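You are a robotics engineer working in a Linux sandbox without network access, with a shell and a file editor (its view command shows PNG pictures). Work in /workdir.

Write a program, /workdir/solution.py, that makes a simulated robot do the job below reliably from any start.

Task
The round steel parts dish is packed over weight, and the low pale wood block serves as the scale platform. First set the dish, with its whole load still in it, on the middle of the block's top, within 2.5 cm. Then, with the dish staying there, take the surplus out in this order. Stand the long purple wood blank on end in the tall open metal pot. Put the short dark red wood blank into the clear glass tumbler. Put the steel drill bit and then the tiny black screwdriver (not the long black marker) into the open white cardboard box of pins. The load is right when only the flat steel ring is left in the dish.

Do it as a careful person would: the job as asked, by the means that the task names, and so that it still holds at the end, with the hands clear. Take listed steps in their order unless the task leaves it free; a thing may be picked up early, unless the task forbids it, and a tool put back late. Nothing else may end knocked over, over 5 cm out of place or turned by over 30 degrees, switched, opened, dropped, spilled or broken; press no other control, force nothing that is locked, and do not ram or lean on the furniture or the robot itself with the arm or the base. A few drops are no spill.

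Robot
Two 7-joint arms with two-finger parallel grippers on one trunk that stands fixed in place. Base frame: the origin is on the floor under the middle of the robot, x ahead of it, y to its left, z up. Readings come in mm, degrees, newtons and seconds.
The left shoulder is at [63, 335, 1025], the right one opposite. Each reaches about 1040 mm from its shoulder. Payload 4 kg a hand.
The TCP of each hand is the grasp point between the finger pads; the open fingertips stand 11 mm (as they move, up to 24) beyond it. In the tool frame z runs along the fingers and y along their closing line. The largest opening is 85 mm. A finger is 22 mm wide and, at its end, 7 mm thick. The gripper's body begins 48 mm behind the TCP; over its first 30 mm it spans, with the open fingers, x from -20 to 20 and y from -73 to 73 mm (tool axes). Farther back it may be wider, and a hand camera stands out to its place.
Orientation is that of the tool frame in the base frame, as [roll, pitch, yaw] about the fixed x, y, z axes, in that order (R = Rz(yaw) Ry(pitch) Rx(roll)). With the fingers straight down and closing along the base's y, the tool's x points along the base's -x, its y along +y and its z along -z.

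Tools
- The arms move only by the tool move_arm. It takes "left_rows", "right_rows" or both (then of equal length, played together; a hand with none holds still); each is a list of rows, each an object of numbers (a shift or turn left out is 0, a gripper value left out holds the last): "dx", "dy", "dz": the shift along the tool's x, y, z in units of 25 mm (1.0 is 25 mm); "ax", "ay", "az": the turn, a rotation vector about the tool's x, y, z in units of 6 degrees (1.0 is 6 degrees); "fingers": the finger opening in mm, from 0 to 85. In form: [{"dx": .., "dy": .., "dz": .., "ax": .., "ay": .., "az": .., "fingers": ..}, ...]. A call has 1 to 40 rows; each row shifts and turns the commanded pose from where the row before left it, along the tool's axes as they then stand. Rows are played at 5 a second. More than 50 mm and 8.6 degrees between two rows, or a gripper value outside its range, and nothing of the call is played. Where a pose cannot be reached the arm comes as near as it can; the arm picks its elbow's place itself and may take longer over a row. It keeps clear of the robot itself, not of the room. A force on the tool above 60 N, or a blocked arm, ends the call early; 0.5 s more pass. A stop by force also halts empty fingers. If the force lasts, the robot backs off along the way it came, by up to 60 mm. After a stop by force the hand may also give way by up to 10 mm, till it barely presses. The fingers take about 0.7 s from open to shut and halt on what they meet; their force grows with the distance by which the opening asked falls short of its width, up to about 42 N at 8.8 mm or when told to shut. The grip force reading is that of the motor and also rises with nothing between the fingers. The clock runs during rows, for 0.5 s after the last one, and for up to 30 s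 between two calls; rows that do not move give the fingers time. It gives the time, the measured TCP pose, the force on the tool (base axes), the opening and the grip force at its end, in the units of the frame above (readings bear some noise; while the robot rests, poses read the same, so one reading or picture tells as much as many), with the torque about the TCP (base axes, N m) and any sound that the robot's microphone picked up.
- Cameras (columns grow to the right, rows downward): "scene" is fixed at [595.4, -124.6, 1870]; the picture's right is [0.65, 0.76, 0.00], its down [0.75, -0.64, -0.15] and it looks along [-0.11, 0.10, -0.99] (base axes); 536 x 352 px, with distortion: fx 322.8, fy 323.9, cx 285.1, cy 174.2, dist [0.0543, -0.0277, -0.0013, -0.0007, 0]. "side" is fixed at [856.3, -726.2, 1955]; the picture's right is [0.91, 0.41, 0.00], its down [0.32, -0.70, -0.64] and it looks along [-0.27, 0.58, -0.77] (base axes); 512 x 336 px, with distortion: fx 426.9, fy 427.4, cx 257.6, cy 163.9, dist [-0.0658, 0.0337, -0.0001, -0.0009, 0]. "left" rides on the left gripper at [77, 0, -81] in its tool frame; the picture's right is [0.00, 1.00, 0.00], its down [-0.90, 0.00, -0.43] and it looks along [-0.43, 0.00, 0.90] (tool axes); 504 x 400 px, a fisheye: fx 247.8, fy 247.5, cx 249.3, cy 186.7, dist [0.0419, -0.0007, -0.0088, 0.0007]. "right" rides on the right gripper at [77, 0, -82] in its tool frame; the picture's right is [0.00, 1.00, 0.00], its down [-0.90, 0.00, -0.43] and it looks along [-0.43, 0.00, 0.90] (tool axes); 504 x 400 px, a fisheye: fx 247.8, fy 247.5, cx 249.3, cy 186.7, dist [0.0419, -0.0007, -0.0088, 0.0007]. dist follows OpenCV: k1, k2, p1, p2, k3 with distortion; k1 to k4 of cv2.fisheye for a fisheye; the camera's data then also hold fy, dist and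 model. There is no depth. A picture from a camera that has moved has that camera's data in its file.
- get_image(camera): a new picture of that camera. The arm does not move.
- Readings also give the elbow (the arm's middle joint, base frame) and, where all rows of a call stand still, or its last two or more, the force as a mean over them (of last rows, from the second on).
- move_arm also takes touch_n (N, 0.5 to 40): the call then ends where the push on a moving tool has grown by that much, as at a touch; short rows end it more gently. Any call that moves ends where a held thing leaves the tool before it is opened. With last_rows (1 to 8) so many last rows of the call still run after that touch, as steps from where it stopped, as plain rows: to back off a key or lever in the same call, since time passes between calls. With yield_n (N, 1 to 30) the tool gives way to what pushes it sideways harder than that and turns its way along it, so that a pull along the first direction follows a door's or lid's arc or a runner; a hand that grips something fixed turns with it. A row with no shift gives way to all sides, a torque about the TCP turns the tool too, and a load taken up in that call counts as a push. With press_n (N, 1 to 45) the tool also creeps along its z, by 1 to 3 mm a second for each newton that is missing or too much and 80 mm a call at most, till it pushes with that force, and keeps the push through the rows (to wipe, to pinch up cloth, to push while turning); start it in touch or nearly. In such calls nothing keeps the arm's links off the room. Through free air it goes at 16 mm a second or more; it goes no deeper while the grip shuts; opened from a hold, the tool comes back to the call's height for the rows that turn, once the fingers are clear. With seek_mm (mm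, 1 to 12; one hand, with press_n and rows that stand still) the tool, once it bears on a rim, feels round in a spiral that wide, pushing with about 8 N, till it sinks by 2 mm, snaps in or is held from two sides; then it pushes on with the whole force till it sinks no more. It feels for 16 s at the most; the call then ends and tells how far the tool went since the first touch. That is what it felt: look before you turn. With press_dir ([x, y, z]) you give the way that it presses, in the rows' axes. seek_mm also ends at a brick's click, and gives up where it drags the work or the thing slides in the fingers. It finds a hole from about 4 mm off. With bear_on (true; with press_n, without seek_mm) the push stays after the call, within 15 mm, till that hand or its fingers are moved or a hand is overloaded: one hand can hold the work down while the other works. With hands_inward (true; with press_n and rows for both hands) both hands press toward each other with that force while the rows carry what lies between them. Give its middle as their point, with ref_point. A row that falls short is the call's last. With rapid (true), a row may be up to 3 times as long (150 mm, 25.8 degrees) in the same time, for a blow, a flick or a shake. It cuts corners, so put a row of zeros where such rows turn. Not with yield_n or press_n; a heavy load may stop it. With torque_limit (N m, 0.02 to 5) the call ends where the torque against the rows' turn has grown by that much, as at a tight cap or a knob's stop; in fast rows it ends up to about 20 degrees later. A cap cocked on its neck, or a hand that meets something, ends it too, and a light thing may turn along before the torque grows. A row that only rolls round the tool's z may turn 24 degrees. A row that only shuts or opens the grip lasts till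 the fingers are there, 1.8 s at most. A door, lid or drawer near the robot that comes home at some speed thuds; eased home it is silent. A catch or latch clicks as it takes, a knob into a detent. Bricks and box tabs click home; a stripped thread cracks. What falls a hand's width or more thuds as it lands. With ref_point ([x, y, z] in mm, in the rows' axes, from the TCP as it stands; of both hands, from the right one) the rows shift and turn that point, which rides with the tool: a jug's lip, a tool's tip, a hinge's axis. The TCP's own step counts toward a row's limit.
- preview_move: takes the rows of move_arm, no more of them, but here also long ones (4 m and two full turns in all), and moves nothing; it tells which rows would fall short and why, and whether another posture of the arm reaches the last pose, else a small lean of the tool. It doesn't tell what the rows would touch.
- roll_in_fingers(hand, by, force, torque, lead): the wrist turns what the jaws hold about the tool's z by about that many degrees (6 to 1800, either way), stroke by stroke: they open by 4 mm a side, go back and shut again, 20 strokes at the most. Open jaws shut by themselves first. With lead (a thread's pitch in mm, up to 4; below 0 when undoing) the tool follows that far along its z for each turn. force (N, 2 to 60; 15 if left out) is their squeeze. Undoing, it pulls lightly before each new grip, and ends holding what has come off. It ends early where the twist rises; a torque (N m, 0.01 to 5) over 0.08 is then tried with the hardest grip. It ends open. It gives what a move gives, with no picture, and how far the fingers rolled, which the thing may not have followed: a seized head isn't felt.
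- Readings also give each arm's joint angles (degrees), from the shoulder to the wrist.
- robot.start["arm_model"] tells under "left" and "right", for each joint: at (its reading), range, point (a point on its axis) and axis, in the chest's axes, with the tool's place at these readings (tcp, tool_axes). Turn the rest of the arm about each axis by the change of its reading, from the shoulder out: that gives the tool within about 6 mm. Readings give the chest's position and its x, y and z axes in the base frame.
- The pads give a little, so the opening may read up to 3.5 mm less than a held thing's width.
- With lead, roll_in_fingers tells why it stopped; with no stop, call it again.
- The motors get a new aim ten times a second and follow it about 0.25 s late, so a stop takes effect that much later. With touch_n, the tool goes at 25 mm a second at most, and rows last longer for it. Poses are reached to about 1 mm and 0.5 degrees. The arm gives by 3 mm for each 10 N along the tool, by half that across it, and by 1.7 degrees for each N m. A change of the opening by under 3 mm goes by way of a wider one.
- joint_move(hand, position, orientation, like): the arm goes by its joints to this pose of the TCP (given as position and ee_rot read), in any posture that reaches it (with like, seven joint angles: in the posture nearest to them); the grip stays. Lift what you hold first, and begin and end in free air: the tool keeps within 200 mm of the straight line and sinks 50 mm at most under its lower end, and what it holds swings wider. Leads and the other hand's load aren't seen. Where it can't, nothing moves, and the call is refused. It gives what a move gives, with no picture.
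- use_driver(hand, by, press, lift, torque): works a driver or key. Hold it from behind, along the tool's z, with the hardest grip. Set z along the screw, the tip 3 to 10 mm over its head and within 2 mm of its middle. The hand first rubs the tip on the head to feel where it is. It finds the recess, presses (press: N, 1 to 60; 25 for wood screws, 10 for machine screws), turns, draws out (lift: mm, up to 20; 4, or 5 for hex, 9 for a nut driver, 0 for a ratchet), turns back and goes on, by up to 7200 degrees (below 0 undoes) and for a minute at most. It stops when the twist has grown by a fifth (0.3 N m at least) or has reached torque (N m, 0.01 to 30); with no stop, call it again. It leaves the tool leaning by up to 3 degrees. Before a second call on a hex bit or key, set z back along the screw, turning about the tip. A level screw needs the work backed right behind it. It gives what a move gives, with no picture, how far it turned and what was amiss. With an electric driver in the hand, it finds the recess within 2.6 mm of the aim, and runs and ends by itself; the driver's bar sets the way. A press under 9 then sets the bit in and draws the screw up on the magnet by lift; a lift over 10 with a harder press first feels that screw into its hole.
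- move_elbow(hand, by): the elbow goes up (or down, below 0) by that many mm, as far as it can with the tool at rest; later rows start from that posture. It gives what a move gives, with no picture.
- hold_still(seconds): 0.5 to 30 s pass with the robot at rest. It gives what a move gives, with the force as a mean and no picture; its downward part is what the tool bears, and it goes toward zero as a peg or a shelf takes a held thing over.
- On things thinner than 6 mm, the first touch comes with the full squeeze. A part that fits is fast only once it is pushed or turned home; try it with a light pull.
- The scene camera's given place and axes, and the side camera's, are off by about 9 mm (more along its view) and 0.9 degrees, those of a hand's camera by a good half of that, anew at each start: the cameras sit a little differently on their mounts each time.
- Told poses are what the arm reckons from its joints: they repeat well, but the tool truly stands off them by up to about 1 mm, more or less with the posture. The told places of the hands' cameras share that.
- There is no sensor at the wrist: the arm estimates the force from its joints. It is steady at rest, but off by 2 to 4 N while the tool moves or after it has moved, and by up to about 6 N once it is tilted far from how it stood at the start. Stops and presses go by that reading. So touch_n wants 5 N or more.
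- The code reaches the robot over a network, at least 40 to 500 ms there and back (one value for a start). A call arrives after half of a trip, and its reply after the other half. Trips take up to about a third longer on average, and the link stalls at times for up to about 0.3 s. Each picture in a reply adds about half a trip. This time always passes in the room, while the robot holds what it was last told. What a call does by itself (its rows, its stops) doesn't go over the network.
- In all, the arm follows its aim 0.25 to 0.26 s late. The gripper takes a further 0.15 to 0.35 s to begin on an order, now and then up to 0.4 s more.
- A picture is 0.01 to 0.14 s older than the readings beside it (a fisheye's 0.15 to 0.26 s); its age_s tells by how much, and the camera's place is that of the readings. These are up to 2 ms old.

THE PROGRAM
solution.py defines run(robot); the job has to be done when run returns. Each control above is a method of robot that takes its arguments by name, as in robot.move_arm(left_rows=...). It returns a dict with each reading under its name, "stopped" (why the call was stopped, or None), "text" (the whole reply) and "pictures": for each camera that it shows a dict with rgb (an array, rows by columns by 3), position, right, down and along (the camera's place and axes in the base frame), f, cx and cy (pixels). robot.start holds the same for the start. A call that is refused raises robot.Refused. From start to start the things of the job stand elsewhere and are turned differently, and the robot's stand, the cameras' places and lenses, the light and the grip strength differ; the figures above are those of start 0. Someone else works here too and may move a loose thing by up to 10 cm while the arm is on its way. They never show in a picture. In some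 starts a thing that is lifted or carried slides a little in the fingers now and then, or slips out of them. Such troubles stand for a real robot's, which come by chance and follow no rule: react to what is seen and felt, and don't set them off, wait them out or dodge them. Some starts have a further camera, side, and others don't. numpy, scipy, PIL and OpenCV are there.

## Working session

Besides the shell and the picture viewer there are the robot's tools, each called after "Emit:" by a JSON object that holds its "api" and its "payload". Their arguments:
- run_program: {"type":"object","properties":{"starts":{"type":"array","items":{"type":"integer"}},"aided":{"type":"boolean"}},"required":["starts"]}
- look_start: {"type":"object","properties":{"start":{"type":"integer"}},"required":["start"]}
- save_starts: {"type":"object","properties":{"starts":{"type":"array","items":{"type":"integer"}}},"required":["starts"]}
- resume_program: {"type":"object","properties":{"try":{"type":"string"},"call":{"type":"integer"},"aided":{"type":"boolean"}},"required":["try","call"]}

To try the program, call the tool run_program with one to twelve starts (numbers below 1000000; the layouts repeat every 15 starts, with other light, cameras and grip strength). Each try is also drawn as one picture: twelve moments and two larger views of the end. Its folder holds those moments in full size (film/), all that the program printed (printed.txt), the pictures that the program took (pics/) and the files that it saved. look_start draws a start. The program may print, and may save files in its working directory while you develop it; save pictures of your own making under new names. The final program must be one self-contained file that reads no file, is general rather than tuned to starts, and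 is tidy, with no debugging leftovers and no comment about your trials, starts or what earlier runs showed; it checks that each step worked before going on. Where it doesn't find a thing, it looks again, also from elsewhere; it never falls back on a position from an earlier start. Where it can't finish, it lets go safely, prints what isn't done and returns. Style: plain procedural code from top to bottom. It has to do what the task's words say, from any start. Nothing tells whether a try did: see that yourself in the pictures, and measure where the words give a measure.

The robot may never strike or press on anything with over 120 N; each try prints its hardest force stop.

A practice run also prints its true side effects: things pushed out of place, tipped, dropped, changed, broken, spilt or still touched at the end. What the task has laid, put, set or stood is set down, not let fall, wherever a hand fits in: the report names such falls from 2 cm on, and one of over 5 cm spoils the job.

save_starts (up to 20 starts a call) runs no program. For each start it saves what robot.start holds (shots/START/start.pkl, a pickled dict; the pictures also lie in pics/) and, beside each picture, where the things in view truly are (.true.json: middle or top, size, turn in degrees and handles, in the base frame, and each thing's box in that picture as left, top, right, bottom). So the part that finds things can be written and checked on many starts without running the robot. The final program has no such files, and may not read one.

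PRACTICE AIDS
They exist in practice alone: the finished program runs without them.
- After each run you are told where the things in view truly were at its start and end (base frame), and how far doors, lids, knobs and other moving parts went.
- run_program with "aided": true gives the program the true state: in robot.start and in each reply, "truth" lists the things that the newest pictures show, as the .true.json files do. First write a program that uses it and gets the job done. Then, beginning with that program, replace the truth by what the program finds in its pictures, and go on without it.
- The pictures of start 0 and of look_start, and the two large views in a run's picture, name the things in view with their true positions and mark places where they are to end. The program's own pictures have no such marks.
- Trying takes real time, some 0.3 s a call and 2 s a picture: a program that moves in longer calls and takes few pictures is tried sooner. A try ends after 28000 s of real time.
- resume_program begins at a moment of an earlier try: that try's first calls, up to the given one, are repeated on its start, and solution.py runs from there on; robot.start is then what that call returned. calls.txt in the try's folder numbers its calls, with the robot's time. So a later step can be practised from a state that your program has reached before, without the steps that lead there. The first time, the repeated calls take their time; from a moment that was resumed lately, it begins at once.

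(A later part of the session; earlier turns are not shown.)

Emit:
{"api": "run_program", "payload": {"starts": [31,32,33,34,35,36,37,38,39,40,41,43], "aided": true}}

```text
start 31: the program ran to its end; ended at 269 s after 186 calls; force stops 0; side effects: none; picture: runs/009_start31/film.png
truly, at the start (base frame, mm): steel parts dish middle [612.0, 170.0, 921.0], turned -90.0 degrees; low wood block middle [646.0, -51.0, 922.0], turned 99.0 degrees; purple wood blank middle [612.0, 169.0, 936.0], turned -90.0 degrees; tin pot middle [829.0, 223.0, 950.0], turned 80.0 degrees; red hardwood blank middle [642.0, 177.0, 924.0], turned -91.0 degrees; tumbler middle [583.0, -301.0, 946.0], turned -175.0 degrees; 20 mm Forstner bit middle [606.0, 148.0, 922.0], turned -109.0 degrees; box of panel pins middle [463.0, 202.0, 926.0], turned -77.0 degrees; mini screwdriver middle [612.0, 207.0, 918.0], turned -87.0 degrees; opener plate middle [612.0, 170.0, 915.0], turned -91.0 degrees; wax tin lid middle [582.0, 400.0, 931.0], turned -90.0 degrees
truly, at the end (base frame, mm): steel parts dish middle [647.0, -51.0, 966.0], turned -92.0 degrees; low wood block middle [646.0, -51.0, 922.0], turned 99.0 degrees; purple wood blank middle [824.0, 221.0, 967.0], turned 26.0 degrees; tin pot middle [829.0, 223.0, 950.0], turned 80.0 degrees; red hardwood blank middle [582.0, -302.0, 922.0], turned 1.0 degrees; tumbler middle [583.0, -301.0, 946.0], turned -175.0 degrees; 20 mm Forstner bit middle [453.0, 200.0, 911.0], turned -162.0 degrees; box of panel pins middle [463.0, 202.0, 926.0], turned -77.0 degrees; mini screwdriver middle [466.0, 203.0, 908.0], turned -169.0 degrees; black marker middle [546.0, -482.0, 906.0], turned -167.0 degrees; wax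 tin lid middle [582.0, 400.0, 931.0], turned -90.0 degrees; black marker cap middle [532.0, -424.0, 907.0], turned -167.0 degrees; wax tin middle [582.0, 400.0, 916.0], turned -90.0 degrees; cotton rag middle [595.0, 608.0, 901.0], its own corners [[482.0, 697.0, 901.0], [504.0, 501.0, 901.0], [701.0, 522.0, 901.0], [680.0, 718.0, 901.0]], 100% lying open
truly, parts that move: top tool unit drawer slides from 0 (shut) to 475 (open) mm: 0 at the start, 0 to 0 on the way, 0 at the end

start 32: the program ran to its end; ended at 154 s after 88 calls; force stops 0; side effects: none; picture: runs/009_start32/film.png
truly, at the start (base frame, mm): steel parts dish middle [612.0, 120.0, 921.0], turned -90.0 degrees; low wood block middle [674.0, -199.0, 922.0], turned 174.0 degrees; purple wood blank middle [612.0, 119.0, 936.0], turned -90.0 degrees; tin pot middle [873.0, -188.0, 950.0], turned 22.0 degrees; red hardwood blank middle [642.0, 127.0, 924.0], turned -91.0 degrees; tumbler middle [517.0, -235.0, 946.0], turned -103.0 degrees; 20 mm Forstner bit middle [606.0, 98.0, 922.0], turned -109.0 degrees; box of panel pins middle [472.0, -101.0, 926.0], turned 4.0 degrees; mini screwdriver middle [612.0, 157.0, 918.0], turned -87.0 degrees; opener plate middle [612.0, 120.0, 915.0], turned -91.0 degrees; wax tin lid middle [582.0, 350.0, 931.0], turned -90.0 degrees; wax tin middle [582.0, 350.0, 916.0], turned -90.0 degrees
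truly, at the end (base frame, mm): steel parts dish middle [675.0, -199.0, 966.0], turned -92.0 degrees; low wood block middle [674.0, -199.0, 922.0], turned 175.0 degrees; purple wood blank middle [675.0, -200.0, 981.0], turned -92.0 degrees; tin pot middle [873.0, -188.0, 950.0], turned 22.0 degrees; red hardwood blank middle [705.0, -193.0, 969.0], turned -93.0 degrees; tumbler middle [517.0, -235.0, 946.0], turned -103.0 degrees; 20 mm Forstner bit middle [668.0, -221.0, 967.0], turned -111.0 degrees; box of panel pins middle [472.0, -101.0, 926.0], turned 4.0 degrees; mini screwdriver middle [677.0, -163.0, 963.0], turned -90.0 degrees; black marker cap middle [532.0, -474.0, 907.0], turned -167.0 degrees; black marker middle [546.0, -532.0, 906.0], turned -167.0 degrees; wax tin lid middle [582.0, 350.0, 931.0], turned -90.0 degrees; cotton rag middle [595.0, 558.0, 901.0], its own corners [[482.0, 647.0, 901.0], [504.0, 451.0, 901.0], [701.0, 472.0, 901.0], [679.0, 668.0, 901.0]], 100% lying open; wax tin middle [582.0, 350.0, 916.0], turned -90.0 degrees
truly, parts that move: right finish cupboard door turns from 0 (shut) to 108 (open) degrees: 0 at the start, 0 to 0 on the way, 0 at the end
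not done: purple

start 33: the program ran to its end; ended at 208 s after 116 calls; force stops 0; side effects: none; picture: runs/009_start33/film.png
truly, at the start (base frame, mm): steel parts dish middle [662.0, 120.0, 921.0], turned -90.0 degrees; low wood block middle [672.0, -270.0, 922.0], turned 139.0 degrees; purple wood blank middle [662.0, 119.0, 936.0], turned -90.0 degrees; tin pot middle [938.0, -80.0, 950.0], turned 67.0 degrees; red hardwood blank middle [692.0, 127.0, 924.0], turned -91.0 degrees; tumbler middle [521.0, -194.0, 946.0], turned 8.0 degrees; 20 mm Forstner bit middle [656.0, 98.0, 922.0], turned -109.0 degrees; box of panel pins middle [732.0, -90.0, 926.0], turned -51.0 degrees; mini screwdriver middle [662.0, 157.0, 918.0], turned -87.0 degrees; opener plate middle [662.0, 120.0, 915.0], turned -91.0 degrees; wax tin lid middle [632.0, 350.0, 931.0], turned -90.0 degrees; wax tin middle [632.0, 350.0, 916.0], turned -90.0 degrees
truly, at the end (base frame, mm): steel parts dish middle [672.0, -270.0, 966.0], turned -60.0 degrees; low wood block middle [672.0, -270.0, 922.0], turned 139.0 degrees; purple wood blank middle [673.0, -270.0, 981.0], turned -60.0 degrees; tin pot middle [938.0, -80.0, 950.0], turned 67.0 degrees; red hardwood blank middle [695.0, -250.0, 969.0], turned -60.0 degrees; tumbler middle [521.0, -194.0, 946.0], turned 8.0 degrees; 20 mm Forstner bit middle [678.0, -291.0, 967.0], turned -79.0 degrees; box of panel pins middle [732.0, -90.0, 926.0], turned -51.0 degrees; mini screwdriver middle [653.0, -238.0, 963.0], turned -57.0 degrees; black marker cap middle [582.0, -474.0, 907.0], turned -167.0 degrees; black marker middle [596.0, -533.0, 906.0], turned -167.0 degrees; wax tin lid middle [632.0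, 350.0, 931.0], turned -90.0 degrees; cotton rag middle [645.0, 558.0, 901.0], its own corners [[532.0, 647.0, 901.0], [554.0, 451.0, 901.0], [751.0, 472.0, 901.0], [730.0, 668.0, 901.0]], 100% lying open; wax tin middle [632.0, 350.0, 916.0], turned -90.0 degrees; opener plate middle [672.0, -270.0, 960.0], turned -61.0 degrees
not done: purple

start 34: the program ran to its end; ended at 142 s after 80 calls; force stops 0; side effects: none; picture: runs/009_start34/film.png
truly, at the start (base frame, mm): steel parts dish middle [662.0, 170.0, 921.0], turned -90.0 degrees; low wood block middle [616.0, -8.0, 922.0], turned 158.0 degrees; purple wood blank middle [662.0, 169.0, 936.0], turned -90.0 degrees; tin pot middle [943.0, 31.0, 950.0], turned -146.0 degrees; red hardwood blank middle [692.0, 177.0, 924.0], turned -91.0 degrees; tumbler middle [543.0, -249.0, 946.0], turned -124.0 degrees; 20 mm Forstner bit middle [656.0, 148.0, 922.0], turned -109.0 degrees; box of panel pins middle [509.0, 202.0, 926.0], turned 77.0 degrees; mini screwdriver middle [662.0, 207.0, 918.0], turned -87.0 degrees
truly, at the end (base frame, mm): steel parts dish middle [615.0, -8.0, 966.0], turned -86.0 degrees; low wood block middle [616.0, -8.0, 922.0], turned 158.0 degrees; purple wood blank middle [904.0, -66.0, 963.0], turned -141.0 degrees; tin pot middle [943.0, 31.0, 950.0], turned -146.0 degrees; red hardwood blank middle [644.0, 3.0, 969.0], turned -86.0 degrees; tumbler middle [543.0, -249.0, 946.0], turned -124.0 degrees; 20 mm Forstner bit middle [611.0, -30.0, 967.0], turned -104.0 degrees; box of panel pins middle [509.0, 202.0, 926.0], turned 77.0 degrees; mini screwdriver middle [612.0, 29.0, 964.0], turned -82.0 degrees; black marker middle [596.0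, -482.0, 906.0], turned -167.0 degrees; black marker cap middle [582.0, -424.0, 907.0], turned -167.0 degrees; wax tin lid middle [632.0, 400.0, 931.0], turned -90.0 degrees; wax tin middle [632.0, 400.0, 916.0], turned -90.0 degrees; cotton rag middle [645.0, 608.0, 901.0], its own corners [[532.0, 697.0, 901.0], [554.0, 501.0, 901.0], [751.0, 522.0, 901.0], [729.0, 718.0, 901.0]], 100% lying open
truly, parts that move: top tool unit drawer slides from 0 (shut) to 475 (open) mm: 0 at the start, 0 to 0 on the way, 0 at the end
not done: purple

start 35: the program ran to its end; ended at 336 s after 199 calls; force stops 0; side effects: none; picture: runs/009_start35/film.png
truly, at the start (base frame, mm): steel parts dish middle [612.0, 120.0, 921.0], turned -90.0 degrees; low wood block middle [491.0, -180.0, 922.0], turned 89.0 degrees; purple wood blank middle [612.0, 119.0, 936.0], turned -90.0 degrees; tin pot middle [896.0, 82.0, 950.0], turned -166.0 degrees; red hardwood blank middle [642.0, 127.0, 924.0], turned -91.0 degrees; tumbler middle [677.0, -228.0, 946.0], turned 2.0 degrees; 20 mm Forstner bit middle [606.0, 98.0, 922.0], turned -109.0 degrees; box of panel pins middle [549.0, -59.0, 926.0], turned 67.0 degrees; mini screwdriver middle [612.0, 157.0, 918.0], turned -87.0 degrees; opener plate middle [612.0, 120.0, 915.0], turned -91.0 degrees; wax tin lid middle [582.0, 350.0, 931.0], turned -90.0 degrees; wax tin middle [582.0, 350.0, 916.0], turned -90.0 degrees
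truly, at the end (base frame, mm): steel parts dish middle [491.0, -179.0, 966.0], turned -85.0 degrees; low wood block middle [492.0, -179.0, 922.0], turned 90.0 degrees; purple wood blank middle [893.0, 85.0, 967.0], turned -48.0 degrees; tin pot middle [896.0, 82.0, 950.0], turned -166.0 degrees; red hardwood blank middle [678.0, -228.0, 922.0], turned 2.0 degrees; tumbler middle [677.0, -228.0, 946.0], turned 2.0 degrees; 20 mm Forstner bit middle [547.0, -59.0, 911.0], turned -10.0 degrees; box of panel pins middle [549.0, -59.0, 926.0], turned 67.0 degrees; mini screwdriver middle [547.0, -59.0, 921.0], turned 156.0 degrees; black marker cap middle [532.0, -474.0, 907.0], turned -167.0 degrees; black marker middle [546.0, -532.0, 906.0], turned -167.0 degrees; wax tin lid middle [582.0, 350.0, 931.0], turned -90.0 degrees; cotton rag middle [595.0, 558.0, 901.0], its own corners [[482.0, 647.0, 901.0], [504.0, 451.0, 901.0], [701.0, 472.0, 901.0], [680.0, 668.0, 901.0]], 100% lying open; wax tin middle [582.0, 350.0, 916.0], turned -90.0 degrees; opener plate middle [491.0, -179.0, 960.0], turned -85.0 degrees
truly, parts that move: right finish cupboard door turns from 0 (shut) to 108 (open) degrees: 0 at the start, 0 to 0 on the way, 0 at the end; top tool unit drawer slides from 0 (shut) to 475 (open) mm: 0 at the start, 0 to 0 on the way, 0 at the end

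start 36: the program ran to its end; ended at 390 s after 222 calls; force stops 0; side effects: none; picture: runs/009_start36/film.png
truly, at the start (base frame, mm): steel parts dish middle [662.0, 170.0, 921.0], turned -90.0 degrees; low wood block middle [551.0, -130.0, 922.0], turned 126.0 degrees; purple wood blank middle [662.0, 169.0, 936.0], turned -90.0 degrees; tin pot middle [845.0, -130.0, 950.0], turned 117.0 degrees; red hardwood blank middle [692.0, 177.0, 924.0], turned -91.0 degrees; tumbler middle [518.0, -318.0, 946.0], turned -161.0 degrees; 20 mm Forstner bit middle [656.0, 148.0, 922.0], turned -109.0 degrees; box of panel pins middle [629.0, 33.0, 926.0], turned 10.0 degrees; mini screwdriver middle [662.0, 207.0, 918.0], turned -87.0 degrees
truly, at the end (base frame, mm): steel parts dish middle [551.0, -130.0, 966.0], turned -86.0 degrees; low wood block middle [551.0, -130.0, 922.0], turned 126.0 degrees; purple wood blank middle [845.0, -131.0, 967.0], turned -129.0 degrees; tin pot middle [845.0, -130.0, 950.0], turned 117.0 degrees; red hardwood blank middle [518.0, -317.0, 922.0], turned -6.0 degrees; tumbler middle [518.0, -318.0, 946.0], turned -161.0 degrees; 20 mm Forstner bit middle [631.0, 36.0, 911.0], turned -67.0 degrees; box of panel pins middle [629.0, 33.0, 926.0], turned 10.0 degrees; mini screwdriver middle [636.0, 6.0, 908.0], turned -80.0 degrees; black marker middle [596.0, -483.0, 906.0], turned -167.0 degrees; black marker cap middle [582.0, -424.0, 907.0], turned -167.0 degrees; wax tin lid middle [632.0, 400.0, 931.0], turned -90.0 degrees; wax tin middle [632.0, 400.0, 916.0], turned -90.0 degrees; cotton rag middle [645.0, 608.0, 901.0], its own corners [[532.0, 697.0, 901.0], [554.0, 501.0, 901.0], [751.0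, 522.0, 901.0], [730.0, 718.0, 901.0]], 100% lying open
truly, parts that move: top tool unit drawer slides from 0 (shut) to 475 (open) mm: 0 at the start, 0 to 0 on the way, 0 at the end

start 37: the program ran to its end; ended at 402 s after 247 calls; force stops 0; side effects: none; picture: runs/009_start37/film.png
truly, at the start (base frame, mm): steel parts dish middle [662.0, 170.0, 921.0], turned -90.0 degrees; low wood block middle [526.0, -83.0, 922.0], turned 115.0 degrees; purple wood blank middle [662.0, 169.0, 936.0], turned -90.0 degrees; tin pot middle [914.0, -12.0, 950.0], turned 90.0 degrees; red hardwood blank middle [692.0, 177.0, 924.0], turned -91.0 degrees; tumbler middle [699.0, -202.0, 946.0], turned 159.0 degrees; 20 mm Forstner bit middle [656.0, 148.0, 922.0], turned -109.0 degrees; box of panel pins middle [633.0, -8.0, 926.0], turned 92.0 degrees; mini screwdriver middle [662.0, 207.0, 918.0], turned -87.0 degrees; opener plate middle [662.0, 170.0, 915.0], turned -91.0 degrees
truly, at the end (base frame, mm): steel parts dish middle [526.0, -81.0, 966.0], turned -86.0 degrees; low wood block middle [526.0, -83.0, 922.0], turned 114.0 degrees; purple wood blank middle [910.0, -10.0, 967.0], turned -8.0 degrees; tin pot middle [914.0, -12.0, 950.0], turned 90.0 degrees; red hardwood blank middle [699.0, -204.0, 922.0], turned 2.0 degrees; tumbler middle [699.0, -202.0, 946.0], turned 159.0 degrees; 20 mm Forstner bit middle [632.0, -8.0, 911.0], turned -166.0 degrees; box of panel pins middle [633.0, -8.0, 926.0], turned 92.0 degrees; mini screwdriver middle [525.0, -61.0, 964.0], turned 100.0 degrees; black marker middle [596.0, -482.0, 906.0], turned -167.0 degrees; black marker cap middle [582.0, -424.0, 907.0], turned -167.0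 degrees; wax tin lid middle [632.0, 400.0, 931.0], turned -90.0 degrees; wax tin middle [632.0, 400.0, 916.0], turned -90.0 degrees; cotton rag middle [645.0, 608.0, 901.0], its own corners [[532.0, 697.0, 901.0], [554.0, 501.0, 901.0], [751.0, 522.0, 901.0], [729.0, 718.0, 901.0]], 100% lying open
truly, parts that move: top tool unit drawer slides from 0 (shut) to 475 (open) mm: 0 at the start, 0 to 0 on the way, 0 at the end
not done: screwdriver

start 38: the program ran to its end; ended at 141 s after 92 calls; force stops 0; side effects: none; picture: runs/009_start38/film.png
truly, at the start (base frame, mm): steel parts dish middle [662.0, 170.0, 921.0], turned -90.0 degrees; low wood block middle [566.0, -111.0, 922.0], turned -107.0 degrees; purple wood blank middle [662.0, 169.0, 936.0], turned -90.0 degrees; tin pot middle [908.0, 221.0, 950.0], turned -105.0 degrees; red hardwood blank middle [692.0, 177.0, 924.0], turned -91.0 degrees; tumbler middle [699.0, -124.0, 946.0], turned 21.0 degrees; 20 mm Forstner bit middle [656.0, 148.0, 922.0], turned -109.0 degrees; box of panel pins middle [570.0, 25.0, 926.0], turned 167.0 degrees; mini screwdriver middle [662.0, 207.0, 918.0], turned -87.0 degrees
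truly, at the end (base frame, mm): steel parts dish middle [567.0, -110.0, 966.0], turned -87.0 degrees; low wood block middle [566.0, -110.0, 922.0], turned -107.0 degrees; purple wood blank middle [760.0, 321.0, 911.0], turned -15.0 degrees; tin pot middle [908.0, 221.0, 950.0], turned -105.0 degrees; red hardwood blank middle [597.0, -101.0, 969.0], turned -89.0 degrees; tumbler middle [699.0, -124.0, 946.0], turned 21.0 degrees; 20 mm Forstner bit middle [562.0, -132.0, 967.0], turned -106.0 degrees; box of panel pins middle [570.0, 25.0, 926.0], turned 167.0 degrees; mini screwdriver middle [565.0, -73.0, 964.0], turned -85.0 degrees; black marker middle [596.0, -482.0, 906.0], turned -167.0 degrees; black marker cap middle [582.0, -424.0, 907.0], turned -167.0 degrees; wax tin lid middle [632.0, 400.0, 931.0], turned -90.0 degrees; wax tin middle [632.0, 400.0, 916.0], turned -90.0 degrees; cotton rag middle [645.0, 608.0, 901.0], its own corners [[532.0, 697.0, 901.0], [554.0, 501.0, 901.0], [751.0, 522.0, 901.0], [729.0, 718.0, 901.0]], 100% lying open
truly, parts that move: right finish cupboard door turns from 0 (shut) to 108 (open) degrees: 0 at the start, 0 to 0 on the way, 0 at the end; top tool unit drawer slides from 0 (shut) to 475 (open) mm: 0 at the start, 0 to 0 on the way, 0 at the end
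not done: purple

start 39: the program ran to its end; ended at 255 s after 150 calls; force stops 0; side effects: none; picture: runs/009_start39/film.png
truly, at the start (base frame, mm): steel parts dish middle [662.0, 170.0, 921.0], turned -90.0 degrees; low wood block middle [692.0, -94.0, 922.0], turned 69.0 degrees; purple wood blank middle [662.0, 169.0, 936.0], turned -90.0 degrees; tin pot middle [821.0, 21.0, 950.0], turned -17.0 degrees; red hardwood blank middle [692.0, 177.0, 924.0], turned -91.0 degrees; tumbler middle [692.0, -444.0, 946.0], turned -17.0 degrees; 20 mm Forstner bit middle [656.0, 148.0, 922.0], turned -109.0 degrees; box of panel pins middle [539.0, 13.0, 926.0], turned 131.0 degrees; mini screwdriver middle [662.0, 207.0, 918.0], turned -87.0 degrees; opener plate middle [662.0, 170.0, 915.0], turned -91.0 degrees
truly, at the end (base frame, mm): steel parts dish middle [691.0, -94.0, 966.0], turned -120.0 degrees; low wood block middle [692.0, -94.0, 922.0], turned 69.0 degrees; purple wood blank middle [822.0, 20.0, 967.0], turned -29.0 degrees; tin pot middle [821.0, 21.0, 950.0], turned -17.0 degrees; red hardwood blank middle [697.0, -443.0, 938.0], turned -2.0 degrees; tumbler middle [694.0, -445.0, 946.0], turned -19.0 degrees; 20 mm Forstner bit middle [675.0, -110.0, 967.0], turned -138.0 degrees; box of panel pins middle [539.0, 13.0, 926.0], turned 131.0 degrees; mini screwdriver middle [710.0, -62.0, 964.0], turned -117.0 degrees; black marker middle [596.0, -482.0, 906.0], turned -167.0 degrees; black marker cap middle [582.0, -424.0, 907.0], turned -167.0 degrees; wax tin lid middle [632.0, 400.0, 931.0], turned -90.0 degrees; wax tin middle [632.0, 400.0, 916.0], turned -90.0 degrees; cotton rag middle [645.0, 608.0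, 901.0], its own corners [[532.0, 697.0, 901.0], [554.0, 501.0, 901.0], [751.0, 522.0, 901.0], [729.0, 718.0, 901.0]], 100% lying open
not done: bit

start 40: the program ran to its end; ended at 257 s after 180 calls; force stops 0; side effects: none; picture: runs/009_start40/film.png
truly, at the start (base frame, mm): steel parts dish middle [662.0, 170.0, 921.0], turned -90.0 degrees; low wood block middle [681.0, -183.0, 922.0], turned -96.0 degrees; purple wood blank middle [662.0, 169.0, 936.0], turned -90.0 degrees; tin pot middle [778.0, -89.0, 950.0], turned 93.0 degrees; red hardwood blank middle [692.0, 177.0, 924.0], turned -91.0 degrees; tumbler middle [702.0, -363.0, 946.0], turned 147.0 degrees; 20 mm Forstner bit middle [656.0, 148.0, 922.0], turned -109.0 degrees; box of panel pins middle [547.0, 7.0, 926.0], turned 155.0 degrees; mini screwdriver middle [662.0, 207.0, 918.0], turned -87.0 degrees; opener plate middle [662.0, 170.0, 915.0], turned -91.0 degrees
truly, at the end (base frame, mm): steel parts dish middle [681.0, -184.0, 966.0], turned -118.0 degrees; low wood block middle [681.0, -183.0, 922.0], turned -96.0 degrees; purple wood blank middle [780.0, -89.0, 967.0], turned -22.0 degrees; tin pot middle [778.0, -89.0, 950.0], turned 93.0 degrees; red hardwood blank middle [701.0, -362.0, 922.0], turned -5.0 degrees; tumbler middle [702.0, -363.0, 946.0], turned 147.0 degrees; 20 mm Forstner bit middle [543.0, -4.0, 911.0], turned -109.0 degrees; box of panel pins middle [547.0, 7.0, 926.0], turned 155.0 degrees; mini screwdriver middle [557.0, 33.0, 908.0], turned -115.0 degrees; black marker middle [596.0, -482.0, 906.0], turned -167.0 degrees; black marker cap middle [582.0, -424.0, 907.0], turned -167.0 degrees; wax tin lid middle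 [632.0, 400.0, 931.0], turned -90.0 degrees; wax tin middle [632.0, 400.0, 916.0], turned -90.0 degrees; cotton rag middle [645.0, 608.0, 901.0], its own corners [[532.0, 697.0, 901.0], [554.0, 501.0, 901.0], [751.0, 522.0, 901.0], [729.0, 718.0, 901.0]], 100% lying open

start 41: the program ran to its end; ended at 251 s after 164 calls; force stops 0; side effects: none; picture: runs/009_start41/film.png
truly, at the start (base frame, mm): steel parts dish middle [612.0, 170.0, 921.0], turned -90.0 degrees; low wood block middle [567.0, -301.0, 922.0], turned -51.0 degrees; purple wood blank middle [612.0, 169.0, 936.0], turned -90.0 degrees; tin pot middle [884.0, 30.0, 950.0], turned -35.0 degrees; red hardwood blank middle [642.0, 177.0, 924.0], turned -91.0 degrees; tumbler middle [687.0, -83.0, 946.0], turned 64.0 degrees; 20 mm Forstner bit middle [606.0, 148.0, 922.0], turned -109.0 degrees; box of panel pins middle [529.0, -149.0, 926.0], turned -129.0 degrees; mini screwdriver middle [612.0, 207.0, 918.0], turned -87.0 degrees; opener plate middle [612.0, 170.0, 915.0], turned -91.0 degrees; wax tin lid middle [582.0, 400.0, 931.0], turned -90.0 degrees
truly, at the end (base frame, mm): steel parts dish middle [567.0, -300.0, 966.0], turned -91.0 degrees; low wood block middle [567.0, -300.0, 922.0], turned -51.0 degrees; purple wood blank middle [880.0, 29.0, 967.0], turned 4.0 degrees; tin pot middle [884.0, 30.0, 950.0], turned -35.0 degrees; red hardwood blank middle [598.0, -296.0, 969.0], turned -91.0 degrees; tumbler middle [687.0, -83.0, 946.0], turned 64.0 degrees; 20 mm Forstner bit middle [561.0, -322.0, 967.0], turned -109.0 degrees; box of panel pins middle [529.0, -149.0, 926.0], turned -129.0 degrees; mini screwdriver middle [568.0, -264.0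, 964.0], turned -88.0 degrees; black marker middle [546.0, -482.0, 906.0], turned -167.0 degrees; wax tin lid middle [582.0, 400.0, 931.0], turned -90.0 degrees; black marker cap middle [532.0, -424.0, 907.0], turned -167.0 degrees; wax tin middle [582.0, 400.0, 916.0], turned -90.0 degrees; opener plate middle [567.0, -300.0, 960.0], turned -91.0 degrees; cotton rag middle [595.0, 608.0, 901.0], its own corners [[482.0, 697.0, 901.0], [504.0, 501.0, 901.0], [701.0, 522.0, 901.0], [679.0, 718.0, 901.0]], 100% lying open
not done: red

start 43: the program ran to its end; ended at 228 s after 121 calls; force stops 0; side effects: none; picture: runs/009_start43/film.png
truly, at the start (base frame, mm): steel parts dish middle [712.0, 170.0, 921.0], turned -90.0 degrees; low wood block middle [608.0, -133.0, 922.0], turned -80.0 degrees; purple wood blank middle [712.0, 169.0, 936.0], turned -90.0 degrees; tin pot middle [864.0, 90.0, 950.0], turned 24.0 degrees; red hardwood blank middle [742.0, 177.0, 924.0], turned -91.0 degrees; tumbler middle [754.0, -420.0, 946.0], turned 151.0 degrees; 20 mm Forstner bit middle [706.0, 148.0, 922.0], turned -109.0 degrees; box of panel pins middle [771.0, -80.0, 926.0], turned 149.0 degrees; mini screwdriver middle [712.0, 207.0, 918.0], turned -87.0 degrees
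truly, at the end (base frame, mm): steel parts dish middle [608.0, -135.0, 966.0], turned -86.0 degrees; low wood block middle [608.0, -133.0, 922.0], turned -80.0 degrees; purple wood blank middle [862.0, 89.0, 967.0], turned 19.0 degrees; tin pot middle [864.0, 90.0, 950.0], turned 24.0 degrees; red hardwood blank middle [638.0, -125.0, 969.0], turned -86.0 degrees; tumbler middle [754.0, -420.0, 946.0], turned 151.0 degrees; 20 mm Forstner bit middle [604.0, -157.0, 967.0], turned -104.0 degrees; box of panel pins middle [771.0, -80.0, 926.0], turned 149.0 degrees; mini screwdriver middle [605.0, -98.0, 964.0], turned -83.0 degrees; black marker cap middle [632.0, -424.0, 907.0], turned -167.0 degrees; black marker middle [646.0, -482.0, 906.0], turned -167.0 degrees; wax tin lid middle [682.0, 400.0, 931.0], turned -90.0 degrees; wax tin middle [682.0, 400.0, 916.0], turned -90.0 degrees; cotton rag middle [695.0, 608.0, 901.0], its own corners [[582.0, 697.0, 901.0], [604.0, 501.0, 901.0], [801.0, 522.0, 901.0], [779.0, 718.0, 901.0]], 100% lying open
truly, parts that move: top tool unit drawer slides from 0 (shut) to 475 (open) mm: 0 at the start, 0 to 0 on the way, 0 at the end
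not done: red
```

```bash
cd /workdir && cat > dev/ev.sh <<'EOF'
#!/bin/sh
# ev.sh pattern runs...
p="$1"; shift
for r in "$@"; do echo "== $r"; grep -E "$p" $r/log.txt | sed -e 's/the force on the tool changed by as much as was asked.*got/TOUCH/; s/move_arm stopped in//; s/  */ /g' | cut -c1-${W:-170}; done
EOF
chmod +x dev/ev.sh; dev/ev.sh 'MOVED|STOP|SOUND|FAILED|swing|NONE|False' runs/009_start3[2-9] runs/009_start4*
```

```text
== runs/009_start32
 107.5 c45 pick purple NONE
 119.1 c51 pick purple NONE
 130.6 c57 pick purple NONE
 142.2 c63 pick purple NONE
 142.2 c63 do_step purple False =========
== runs/009_start33
 63.0 c26 MOVED steel parts dish [662.0, 120.0, 921.0] -90.0 -> [661.0, 123.0, 921.0] -86.0 0 during move_arm ['pick:dish', 'set_fingers:right'] tcp [600.8 84.8 940.1]
 63.0 c26 MOVED purple wood blank [662.0, 119.0, 936.0] -90.0 -> [662.0, 123.0, 936.0] -86.0 84 during move_arm ['pick:dish', 'set_fingers:right'] tcp [600.8 84.8 940.1]
 63.0 c26 MOVED red hardwood blank [692.0, 127.0, 924.0] -91.0 -> [691.0, 134.0, 925.0] -87.0 0 during move_arm ['pick:dish', 'set_fingers:right'] tcp [600.8 84.8 940.1]
 63.0 c26 MOVED 20 mm Forstner bit [656.0, 98.0, 922.0] -109.0 -> [657.0, 101.0, 922.0] -105.0 94 during move_arm ['pick:dish', 'set_fingers:right'] tcp [600.8 84.8 940.1
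 63.0 c26 MOVED mini screwdriver [662.0, 157.0, 918.0] -87.0 -> [659.0, 160.0, 918.0] -83.0 91 during move_arm ['pick:dish', 'set_fingers:right'] tcp [600.8 84.8 940.1]
 63.0 c26 MOVED opener plate [662.0, 120.0, 915.0] -91.0 -> [661.0, 123.0, 915.0] -87.0 0 during move_arm ['pick:dish', 'set_fingers:right'] tcp [600.8 84.8 940.1]
 116.2 c51 pick purple NONE
 141.8 c62 STOP row 7 (right hand): TOUCH [array([-0.7, -1.1, 0.9])]
 143.7 c63 pick purple NONE
 168.9 c74 STOP row 8 (right hand): TOUCH [array([-1.5, -1. , 0.9])]
 170.5 c75 pick purple NONE
 196.2 c86 STOP row 8 (right hand): TOUCH [array([-0.6, 0. , 1.1])]
 197.8 c87 pick purple NONE
 197.8 c87 do_step purple False =========
== runs/009_start34
 64.5 c26 MOVED purple wood blank [662.0, 169.0, 936.0] -90.0 -> [662.0, 173.0, 936.0] -86.0 84 during move_arm ['pick:dish', 'set_fingers:right'] tcp [601.7 136. 940.3]
 64.5 c26 MOVED red hardwood blank [692.0, 177.0, 924.0] -91.0 -> [691.0, 184.0, 925.0] -87.0 0 during move_arm ['pick:dish', 'set_fingers:right'] tcp [601.7 136. 940.3]
 64.5 c26 MOVED 20 mm Forstner bit [656.0, 148.0, 922.0] -109.0 -> [658.0, 152.0, 922.0] -106.0 93 during move_arm ['pick:dish', 'set_fingers:right'] tcp [601.7 136. 940.
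 64.5 c26 MOVED mini screwdriver [662.0, 207.0, 918.0] -87.0 -> [660.0, 210.0, 918.0] -82.0 91 during move_arm ['pick:dish', 'set_fingers:right'] tcp [601.7 136. 940.3]
 64.5 c26 MOVED opener plate [662.0, 170.0, 915.0] -91.0 -> [662.0, 174.0, 915.0] -86.0 0 during move_arm ['pick:dish', 'set_fingers:right'] tcp [601.7 136. 940.3]
 125.3 c55 put purple False true [ 904. -67. 1041.] tilt 90 goal [943. 31. 950.]
 129.9 c56 MOVED purple wood blank [904.0, -67.0, 1041.0] 48.0 -> [904.0, -66.0, 963.0] -141.0 90 during move_arm ['inspect:right:pot', 'travel:right'] tcp [ 875.8 -2.1 1
 130.9 c58 do_step purple False =========
== runs/009_start35
 63.2 c26 MOVED red hardwood blank [642.0, 127.0, 924.0] -91.0 -> [641.0, 132.0, 925.0] -88.0 1 during move_arm ['pick:dish', 'set_fingers:right'] tcp [549.9 85.1 941. ]
 63.2 c26 MOVED 20 mm Forstner bit [606.0, 98.0, 922.0] -109.0 -> [607.0, 101.0, 922.0] -107.0 93 during move_arm ['pick:dish', 'set_fingers:right'] tcp [549.9 85.1 941. 
 63.2 c26 MOVED mini screwdriver [612.0, 157.0, 918.0] -87.0 -> [609.0, 159.0, 919.0] -84.0 90 during move_arm ['pick:dish', 'set_fingers:right'] tcp [549.9 85.1 941. ]
 63.2 c26 MOVED opener plate [612.0, 120.0, 915.0] -91.0 -> [611.0, 123.0, 915.0] -87.0 1 during move_arm ['pick:dish', 'set_fingers:right'] tcp [549.9 85.1 941. ]
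 109.4 c50 STOP row 7 (right hand): TOUCH [array([1.5, 1.8, 3.2])]
 110.9 c51 pick purple NONE
== runs/009_start36
 67.7 c26 MOVED purple wood blank [662.0, 169.0, 936.0] -90.0 -> [661.0, 172.0, 936.0] -86.0 84 during move_arm ['pick:dish', 'set_fingers:right'] tcp [600.2 134.2 940.5]
 67.7 c26 MOVED red hardwood blank [692.0, 177.0, 924.0] -91.0 -> [689.0, 184.0, 925.0] -86.0 0 during move_arm ['pick:dish', 'set_fingers:right'] tcp [600.2 134.2 940.5]
 67.7 c26 MOVED mini screwdriver [662.0, 207.0, 918.0] -87.0 -> [658.0, 210.0, 919.0] -81.0 90 during move_arm ['pick:dish', 'set_fingers:right'] tcp [600.2 134.2 940.5]
 67.7 c26 MOVED opener plate [662.0, 170.0, 915.0] -91.0 -> [660.0, 173.0, 915.0] -87.0 0 during move_arm ['pick:dish', 'set_fingers:right'] tcp [600.2 134.2 940.5]
 85.9 c34 STOP row 6 (right hand): TOUCH [array([ 0.4, -0.3, -0.6])]
 104.4 c45 pick purple NONE
 136.3 c58 pick purple NONE
 162.9 c70 pick purple NONE
 193.8 c83 MOVED purple wood blank [551.0, -131.0, 981.0] -85.0 -> [554.0, -131.0, 982.0] -86.0 89 during move_arm ['pick:purple', 'set_fingers:right'] tcp [ 558.7 -189.2
 371.6 c166 STOP row 14 (right hand): TOUCH [array([ 1. , -0.4, 2.3])]
 375.1 c168 MOVED mini screwdriver [636.0, 27.0, 917.0] -108.0 -> [636.0, 6.0, 908.0] -80.0 90 during move_arm ['do_step:screwdriver', 'put:screwdriver'] tcp [ 609.5 32.3
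== runs/009_start37
 63.5 c26 MOVED steel parts dish [662.0, 170.0, 921.0] -90.0 -> [661.0, 173.0, 921.0] -87.0 0 during move_arm ['pick:dish', 'set_fingers:right'] tcp [600.3 134.4 939.8]
 63.5 c26 MOVED purple wood blank [662.0, 169.0, 936.0] -90.0 -> [661.0, 172.0, 936.0] -86.0 84 during move_arm ['pick:dish', 'set_fingers:right'] tcp [600.3 134.4 939.8]
 63.5 c26 MOVED red hardwood blank [692.0, 177.0, 924.0] -91.0 -> [690.0, 183.0, 925.0] -87.0 0 during move_arm ['pick:dish', 'set_fingers:right'] tcp [600.3 134.4 939.8]
 63.5 c26 MOVED mini screwdriver [662.0, 207.0, 918.0] -87.0 -> [658.0, 209.0, 918.0] -83.0 91 during move_arm ['pick:dish', 'set_fingers:right'] tcp [600.3 134.4 939.8]
 63.5 c26 MOVED opener plate [662.0, 170.0, 915.0] -91.0 -> [660.0, 173.0, 915.0] -87.0 0 during move_arm ['pick:dish', 'set_fingers:right'] tcp [600.3 134.4 939.8]
 78.8 c34 STOP row 6 (right hand): TOUCH [array([ 0. , -0.3, -1.9])]
 122.0 c57 STOP row 7 (left hand): TOUCH [array([-1.1, 0. , 2. ])]
 123.5 c58 pick purple NONE
 311.1 c150 pick screwdriver NONE
 333.9 c162 MOVED mini screwdriver [522.0, -42.0, 964.0] -83.0 -> [522.0, -45.0, 963.0] -81.0 90 during move_arm ['pick:screwdriver', 'set_fingers:left'] tcp [507.2 -44.7
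 335.9 c163 MOVED mini screwdriver [522.0, -45.0, 963.0] -81.0 -> [523.0, -50.0, 964.0] -81.0 90 during move_arm ['pick:screwdriver', 'set_fingers:left'] tcp [507.2 -44.6
 337.4 c164 pick screwdriver NONE
 362.2 c177 MOVED mini screwdriver [523.0, -51.0, 963.0] -82.0 -> [524.0, -56.0, 964.0] 98.0 90 during move_arm ['pick:screwdriver', 'set_fingers:left'] tcp [503.5 -53.4 
 363.7 c178 pick screwdriver NONE
 386.3 c190 MOVED mini screwdriver [524.0, -56.0, 964.0] 98.0 -> [525.0, -59.0, 963.0] 100.0 90 during move_arm ['pick:screwdriver', 'set_fingers:left'] tcp [501.4 -60.5 
 389.7 c192 pick screwdriver NONE
 389.7 c192 do_step screwdriver False =========
== runs/009_start38
 58.5 c26 MOVED steel parts dish [662.0, 170.0, 921.0] -90.0 -> [663.0, 173.0, 921.0] -87.0 0 during move_arm ['pick:dish', 'set_fingers:right'] tcp [602.7 134.4 939.5]
 58.5 c26 MOVED purple wood blank [662.0, 169.0, 936.0] -90.0 -> [663.0, 172.0, 936.0] -87.0 84 during move_arm ['pick:dish', 'set_fingers:right'] tcp [602.7 134.4 939.5]
 58.5 c26 MOVED red hardwood blank [692.0, 177.0, 924.0] -91.0 -> [693.0, 181.0, 925.0] -89.0 0 during move_arm ['pick:dish', 'set_fingers:right'] tcp [602.7 134.4 939.5]
 58.5 c26 MOVED 20 mm Forstner bit [656.0, 148.0, 922.0] -109.0 -> [658.0, 151.0, 922.0] -107.0 93 during move_arm ['pick:dish', 'set_fingers:right'] tcp [602.7 134.4 939
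 58.5 c26 MOVED opener plate [662.0, 170.0, 915.0] -91.0 -> [663.0, 173.0, 915.0] -88.0 0 during move_arm ['pick:dish', 'set_fingers:right'] tcp [602.7 134.4 939.5]
 105.1 c52 MOVED purple wood blank [567.0, -110.0, 981.0] -87.0 -> [564.0, -111.0, 982.0] -88.0 90 during move_arm ['pick:purple', 'set_fingers:left'] tcp [562.7 -55.4 98
 122.2 c60 STOP row 10 (left hand): TOUCH [array([ 2.7, -2. , 1.1])]
 127.1 c64 put purple False true [ 839. 301. 1030.] tilt 90 goal [908. 221. 950.]
 130.5 c65 MOVED purple wood blank [839.0, 301.0, 1030.0] 165.0 -> [760.0, 321.0, 911.0] -15.0 90 during move_arm ['inspect:left:pot', 'travel:left'] tcp [ 884.4 220.8 10
 131.3 c67 do_step purple False =========
== runs/009_start39
 67.7 c26 MOVED red hardwood blank [692.0, 177.0, 924.0] -91.0 -> [695.0, 173.0, 925.0] -95.0 0 during move_arm ['pick:dish', 'set_fingers:right'] tcp [610.9 119.2 940.4]
 67.7 c26 MOVED mini screwdriver [662.0, 207.0, 918.0] -87.0 -> [667.0, 204.0, 918.0] -92.0 91 during move_arm ['pick:dish', 'set_fingers:right'] tcp [610.9 119.2 940.4]
 215.0 c95 pick bit NONE
 224.9 c101 pick bit NONE
 234.8 c107 pick bit NONE
 244.5 c113 pick bit NONE
 244.5 c113 do_step bit False =========
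== runs/009_start40
 53.0 c26 MOVED mini screwdriver [662.0, 207.0, 918.0] -87.0 -> [665.0, 207.0, 919.0] -89.0 91 during move_arm ['pick:dish', 'set_fingers:right'] tcp [611.5 121.1 940.5]
 67.6 c34 STOP row 6 (right hand): TOUCH [array([-3. , -0.4, -1.7])]
 145.8 c76 MOVED red hardwood blank [712.0, -191.0, 969.0] -119.0 -> [715.0, -191.0, 970.0] -120.0 1 during move_arm ['pick:red', 'set_fingers:right'] tcp [ 702. -215.2 9
== runs/009_start41
 102.0 c50 STOP row 7 (right hand): TOUCH [array([-0.9, -0.3, 0. ])]
 103.4 c51 pick purple NONE
 125.7 c62 STOP row 7 (right hand): TOUCH [array([-1.3, 0.8, 0.2])]
 127.2 c63 pick purple NONE
 149.7 c74 STOP row 8 (right hand): TOUCH [array([-2.3, -0.3, -1.7])]
 151.2 c75 pick purple NONE
 241.8 c124 do_step red False =========
== runs/009_start43
 73.2 c26 MOVED steel parts dish [712.0, 170.0, 921.0] -90.0 -> [711.0, 173.0, 921.0] -87.0 0 during move_arm ['pick:dish', 'set_fingers:right'] tcp [650.7 134. 939.6]
 73.2 c26 MOVED purple wood blank [712.0, 169.0, 936.0] -90.0 -> [711.0, 172.0, 936.0] -86.0 84 during move_arm ['pick:dish', 'set_fingers:right'] tcp [650.7 134. 939.6]
 73.2 c26 MOVED red hardwood blank [742.0, 177.0, 924.0] -91.0 -> [741.0, 182.0, 924.0] -87.0 0 during move_arm ['pick:dish', 'set_fingers:right'] tcp [650.7 134. 939.6]
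 73.2 c26 MOVED 20 mm Forstner bit [706.0, 148.0, 922.0] -109.0 -> [707.0, 151.0, 922.0] -105.0 94 during move_arm ['pick:dish', 'set_fingers:right'] tcp [650.7 134. 939.
 73.2 c26 MOVED mini screwdriver [712.0, 207.0, 918.0] -87.0 -> [709.0, 209.0, 918.0] -84.0 91 during move_arm ['pick:dish', 'set_fingers:right'] tcp [650.7 134. 939.6]
 73.2 c26 MOVED opener plate [712.0, 170.0, 915.0] -91.0 -> [711.0, 173.0, 915.0] -87.0 0 during move_arm ['pick:dish', 'set_fingers:right'] tcp [650.7 134. 939.6]
 215.3 c89 do_step red False =========
```

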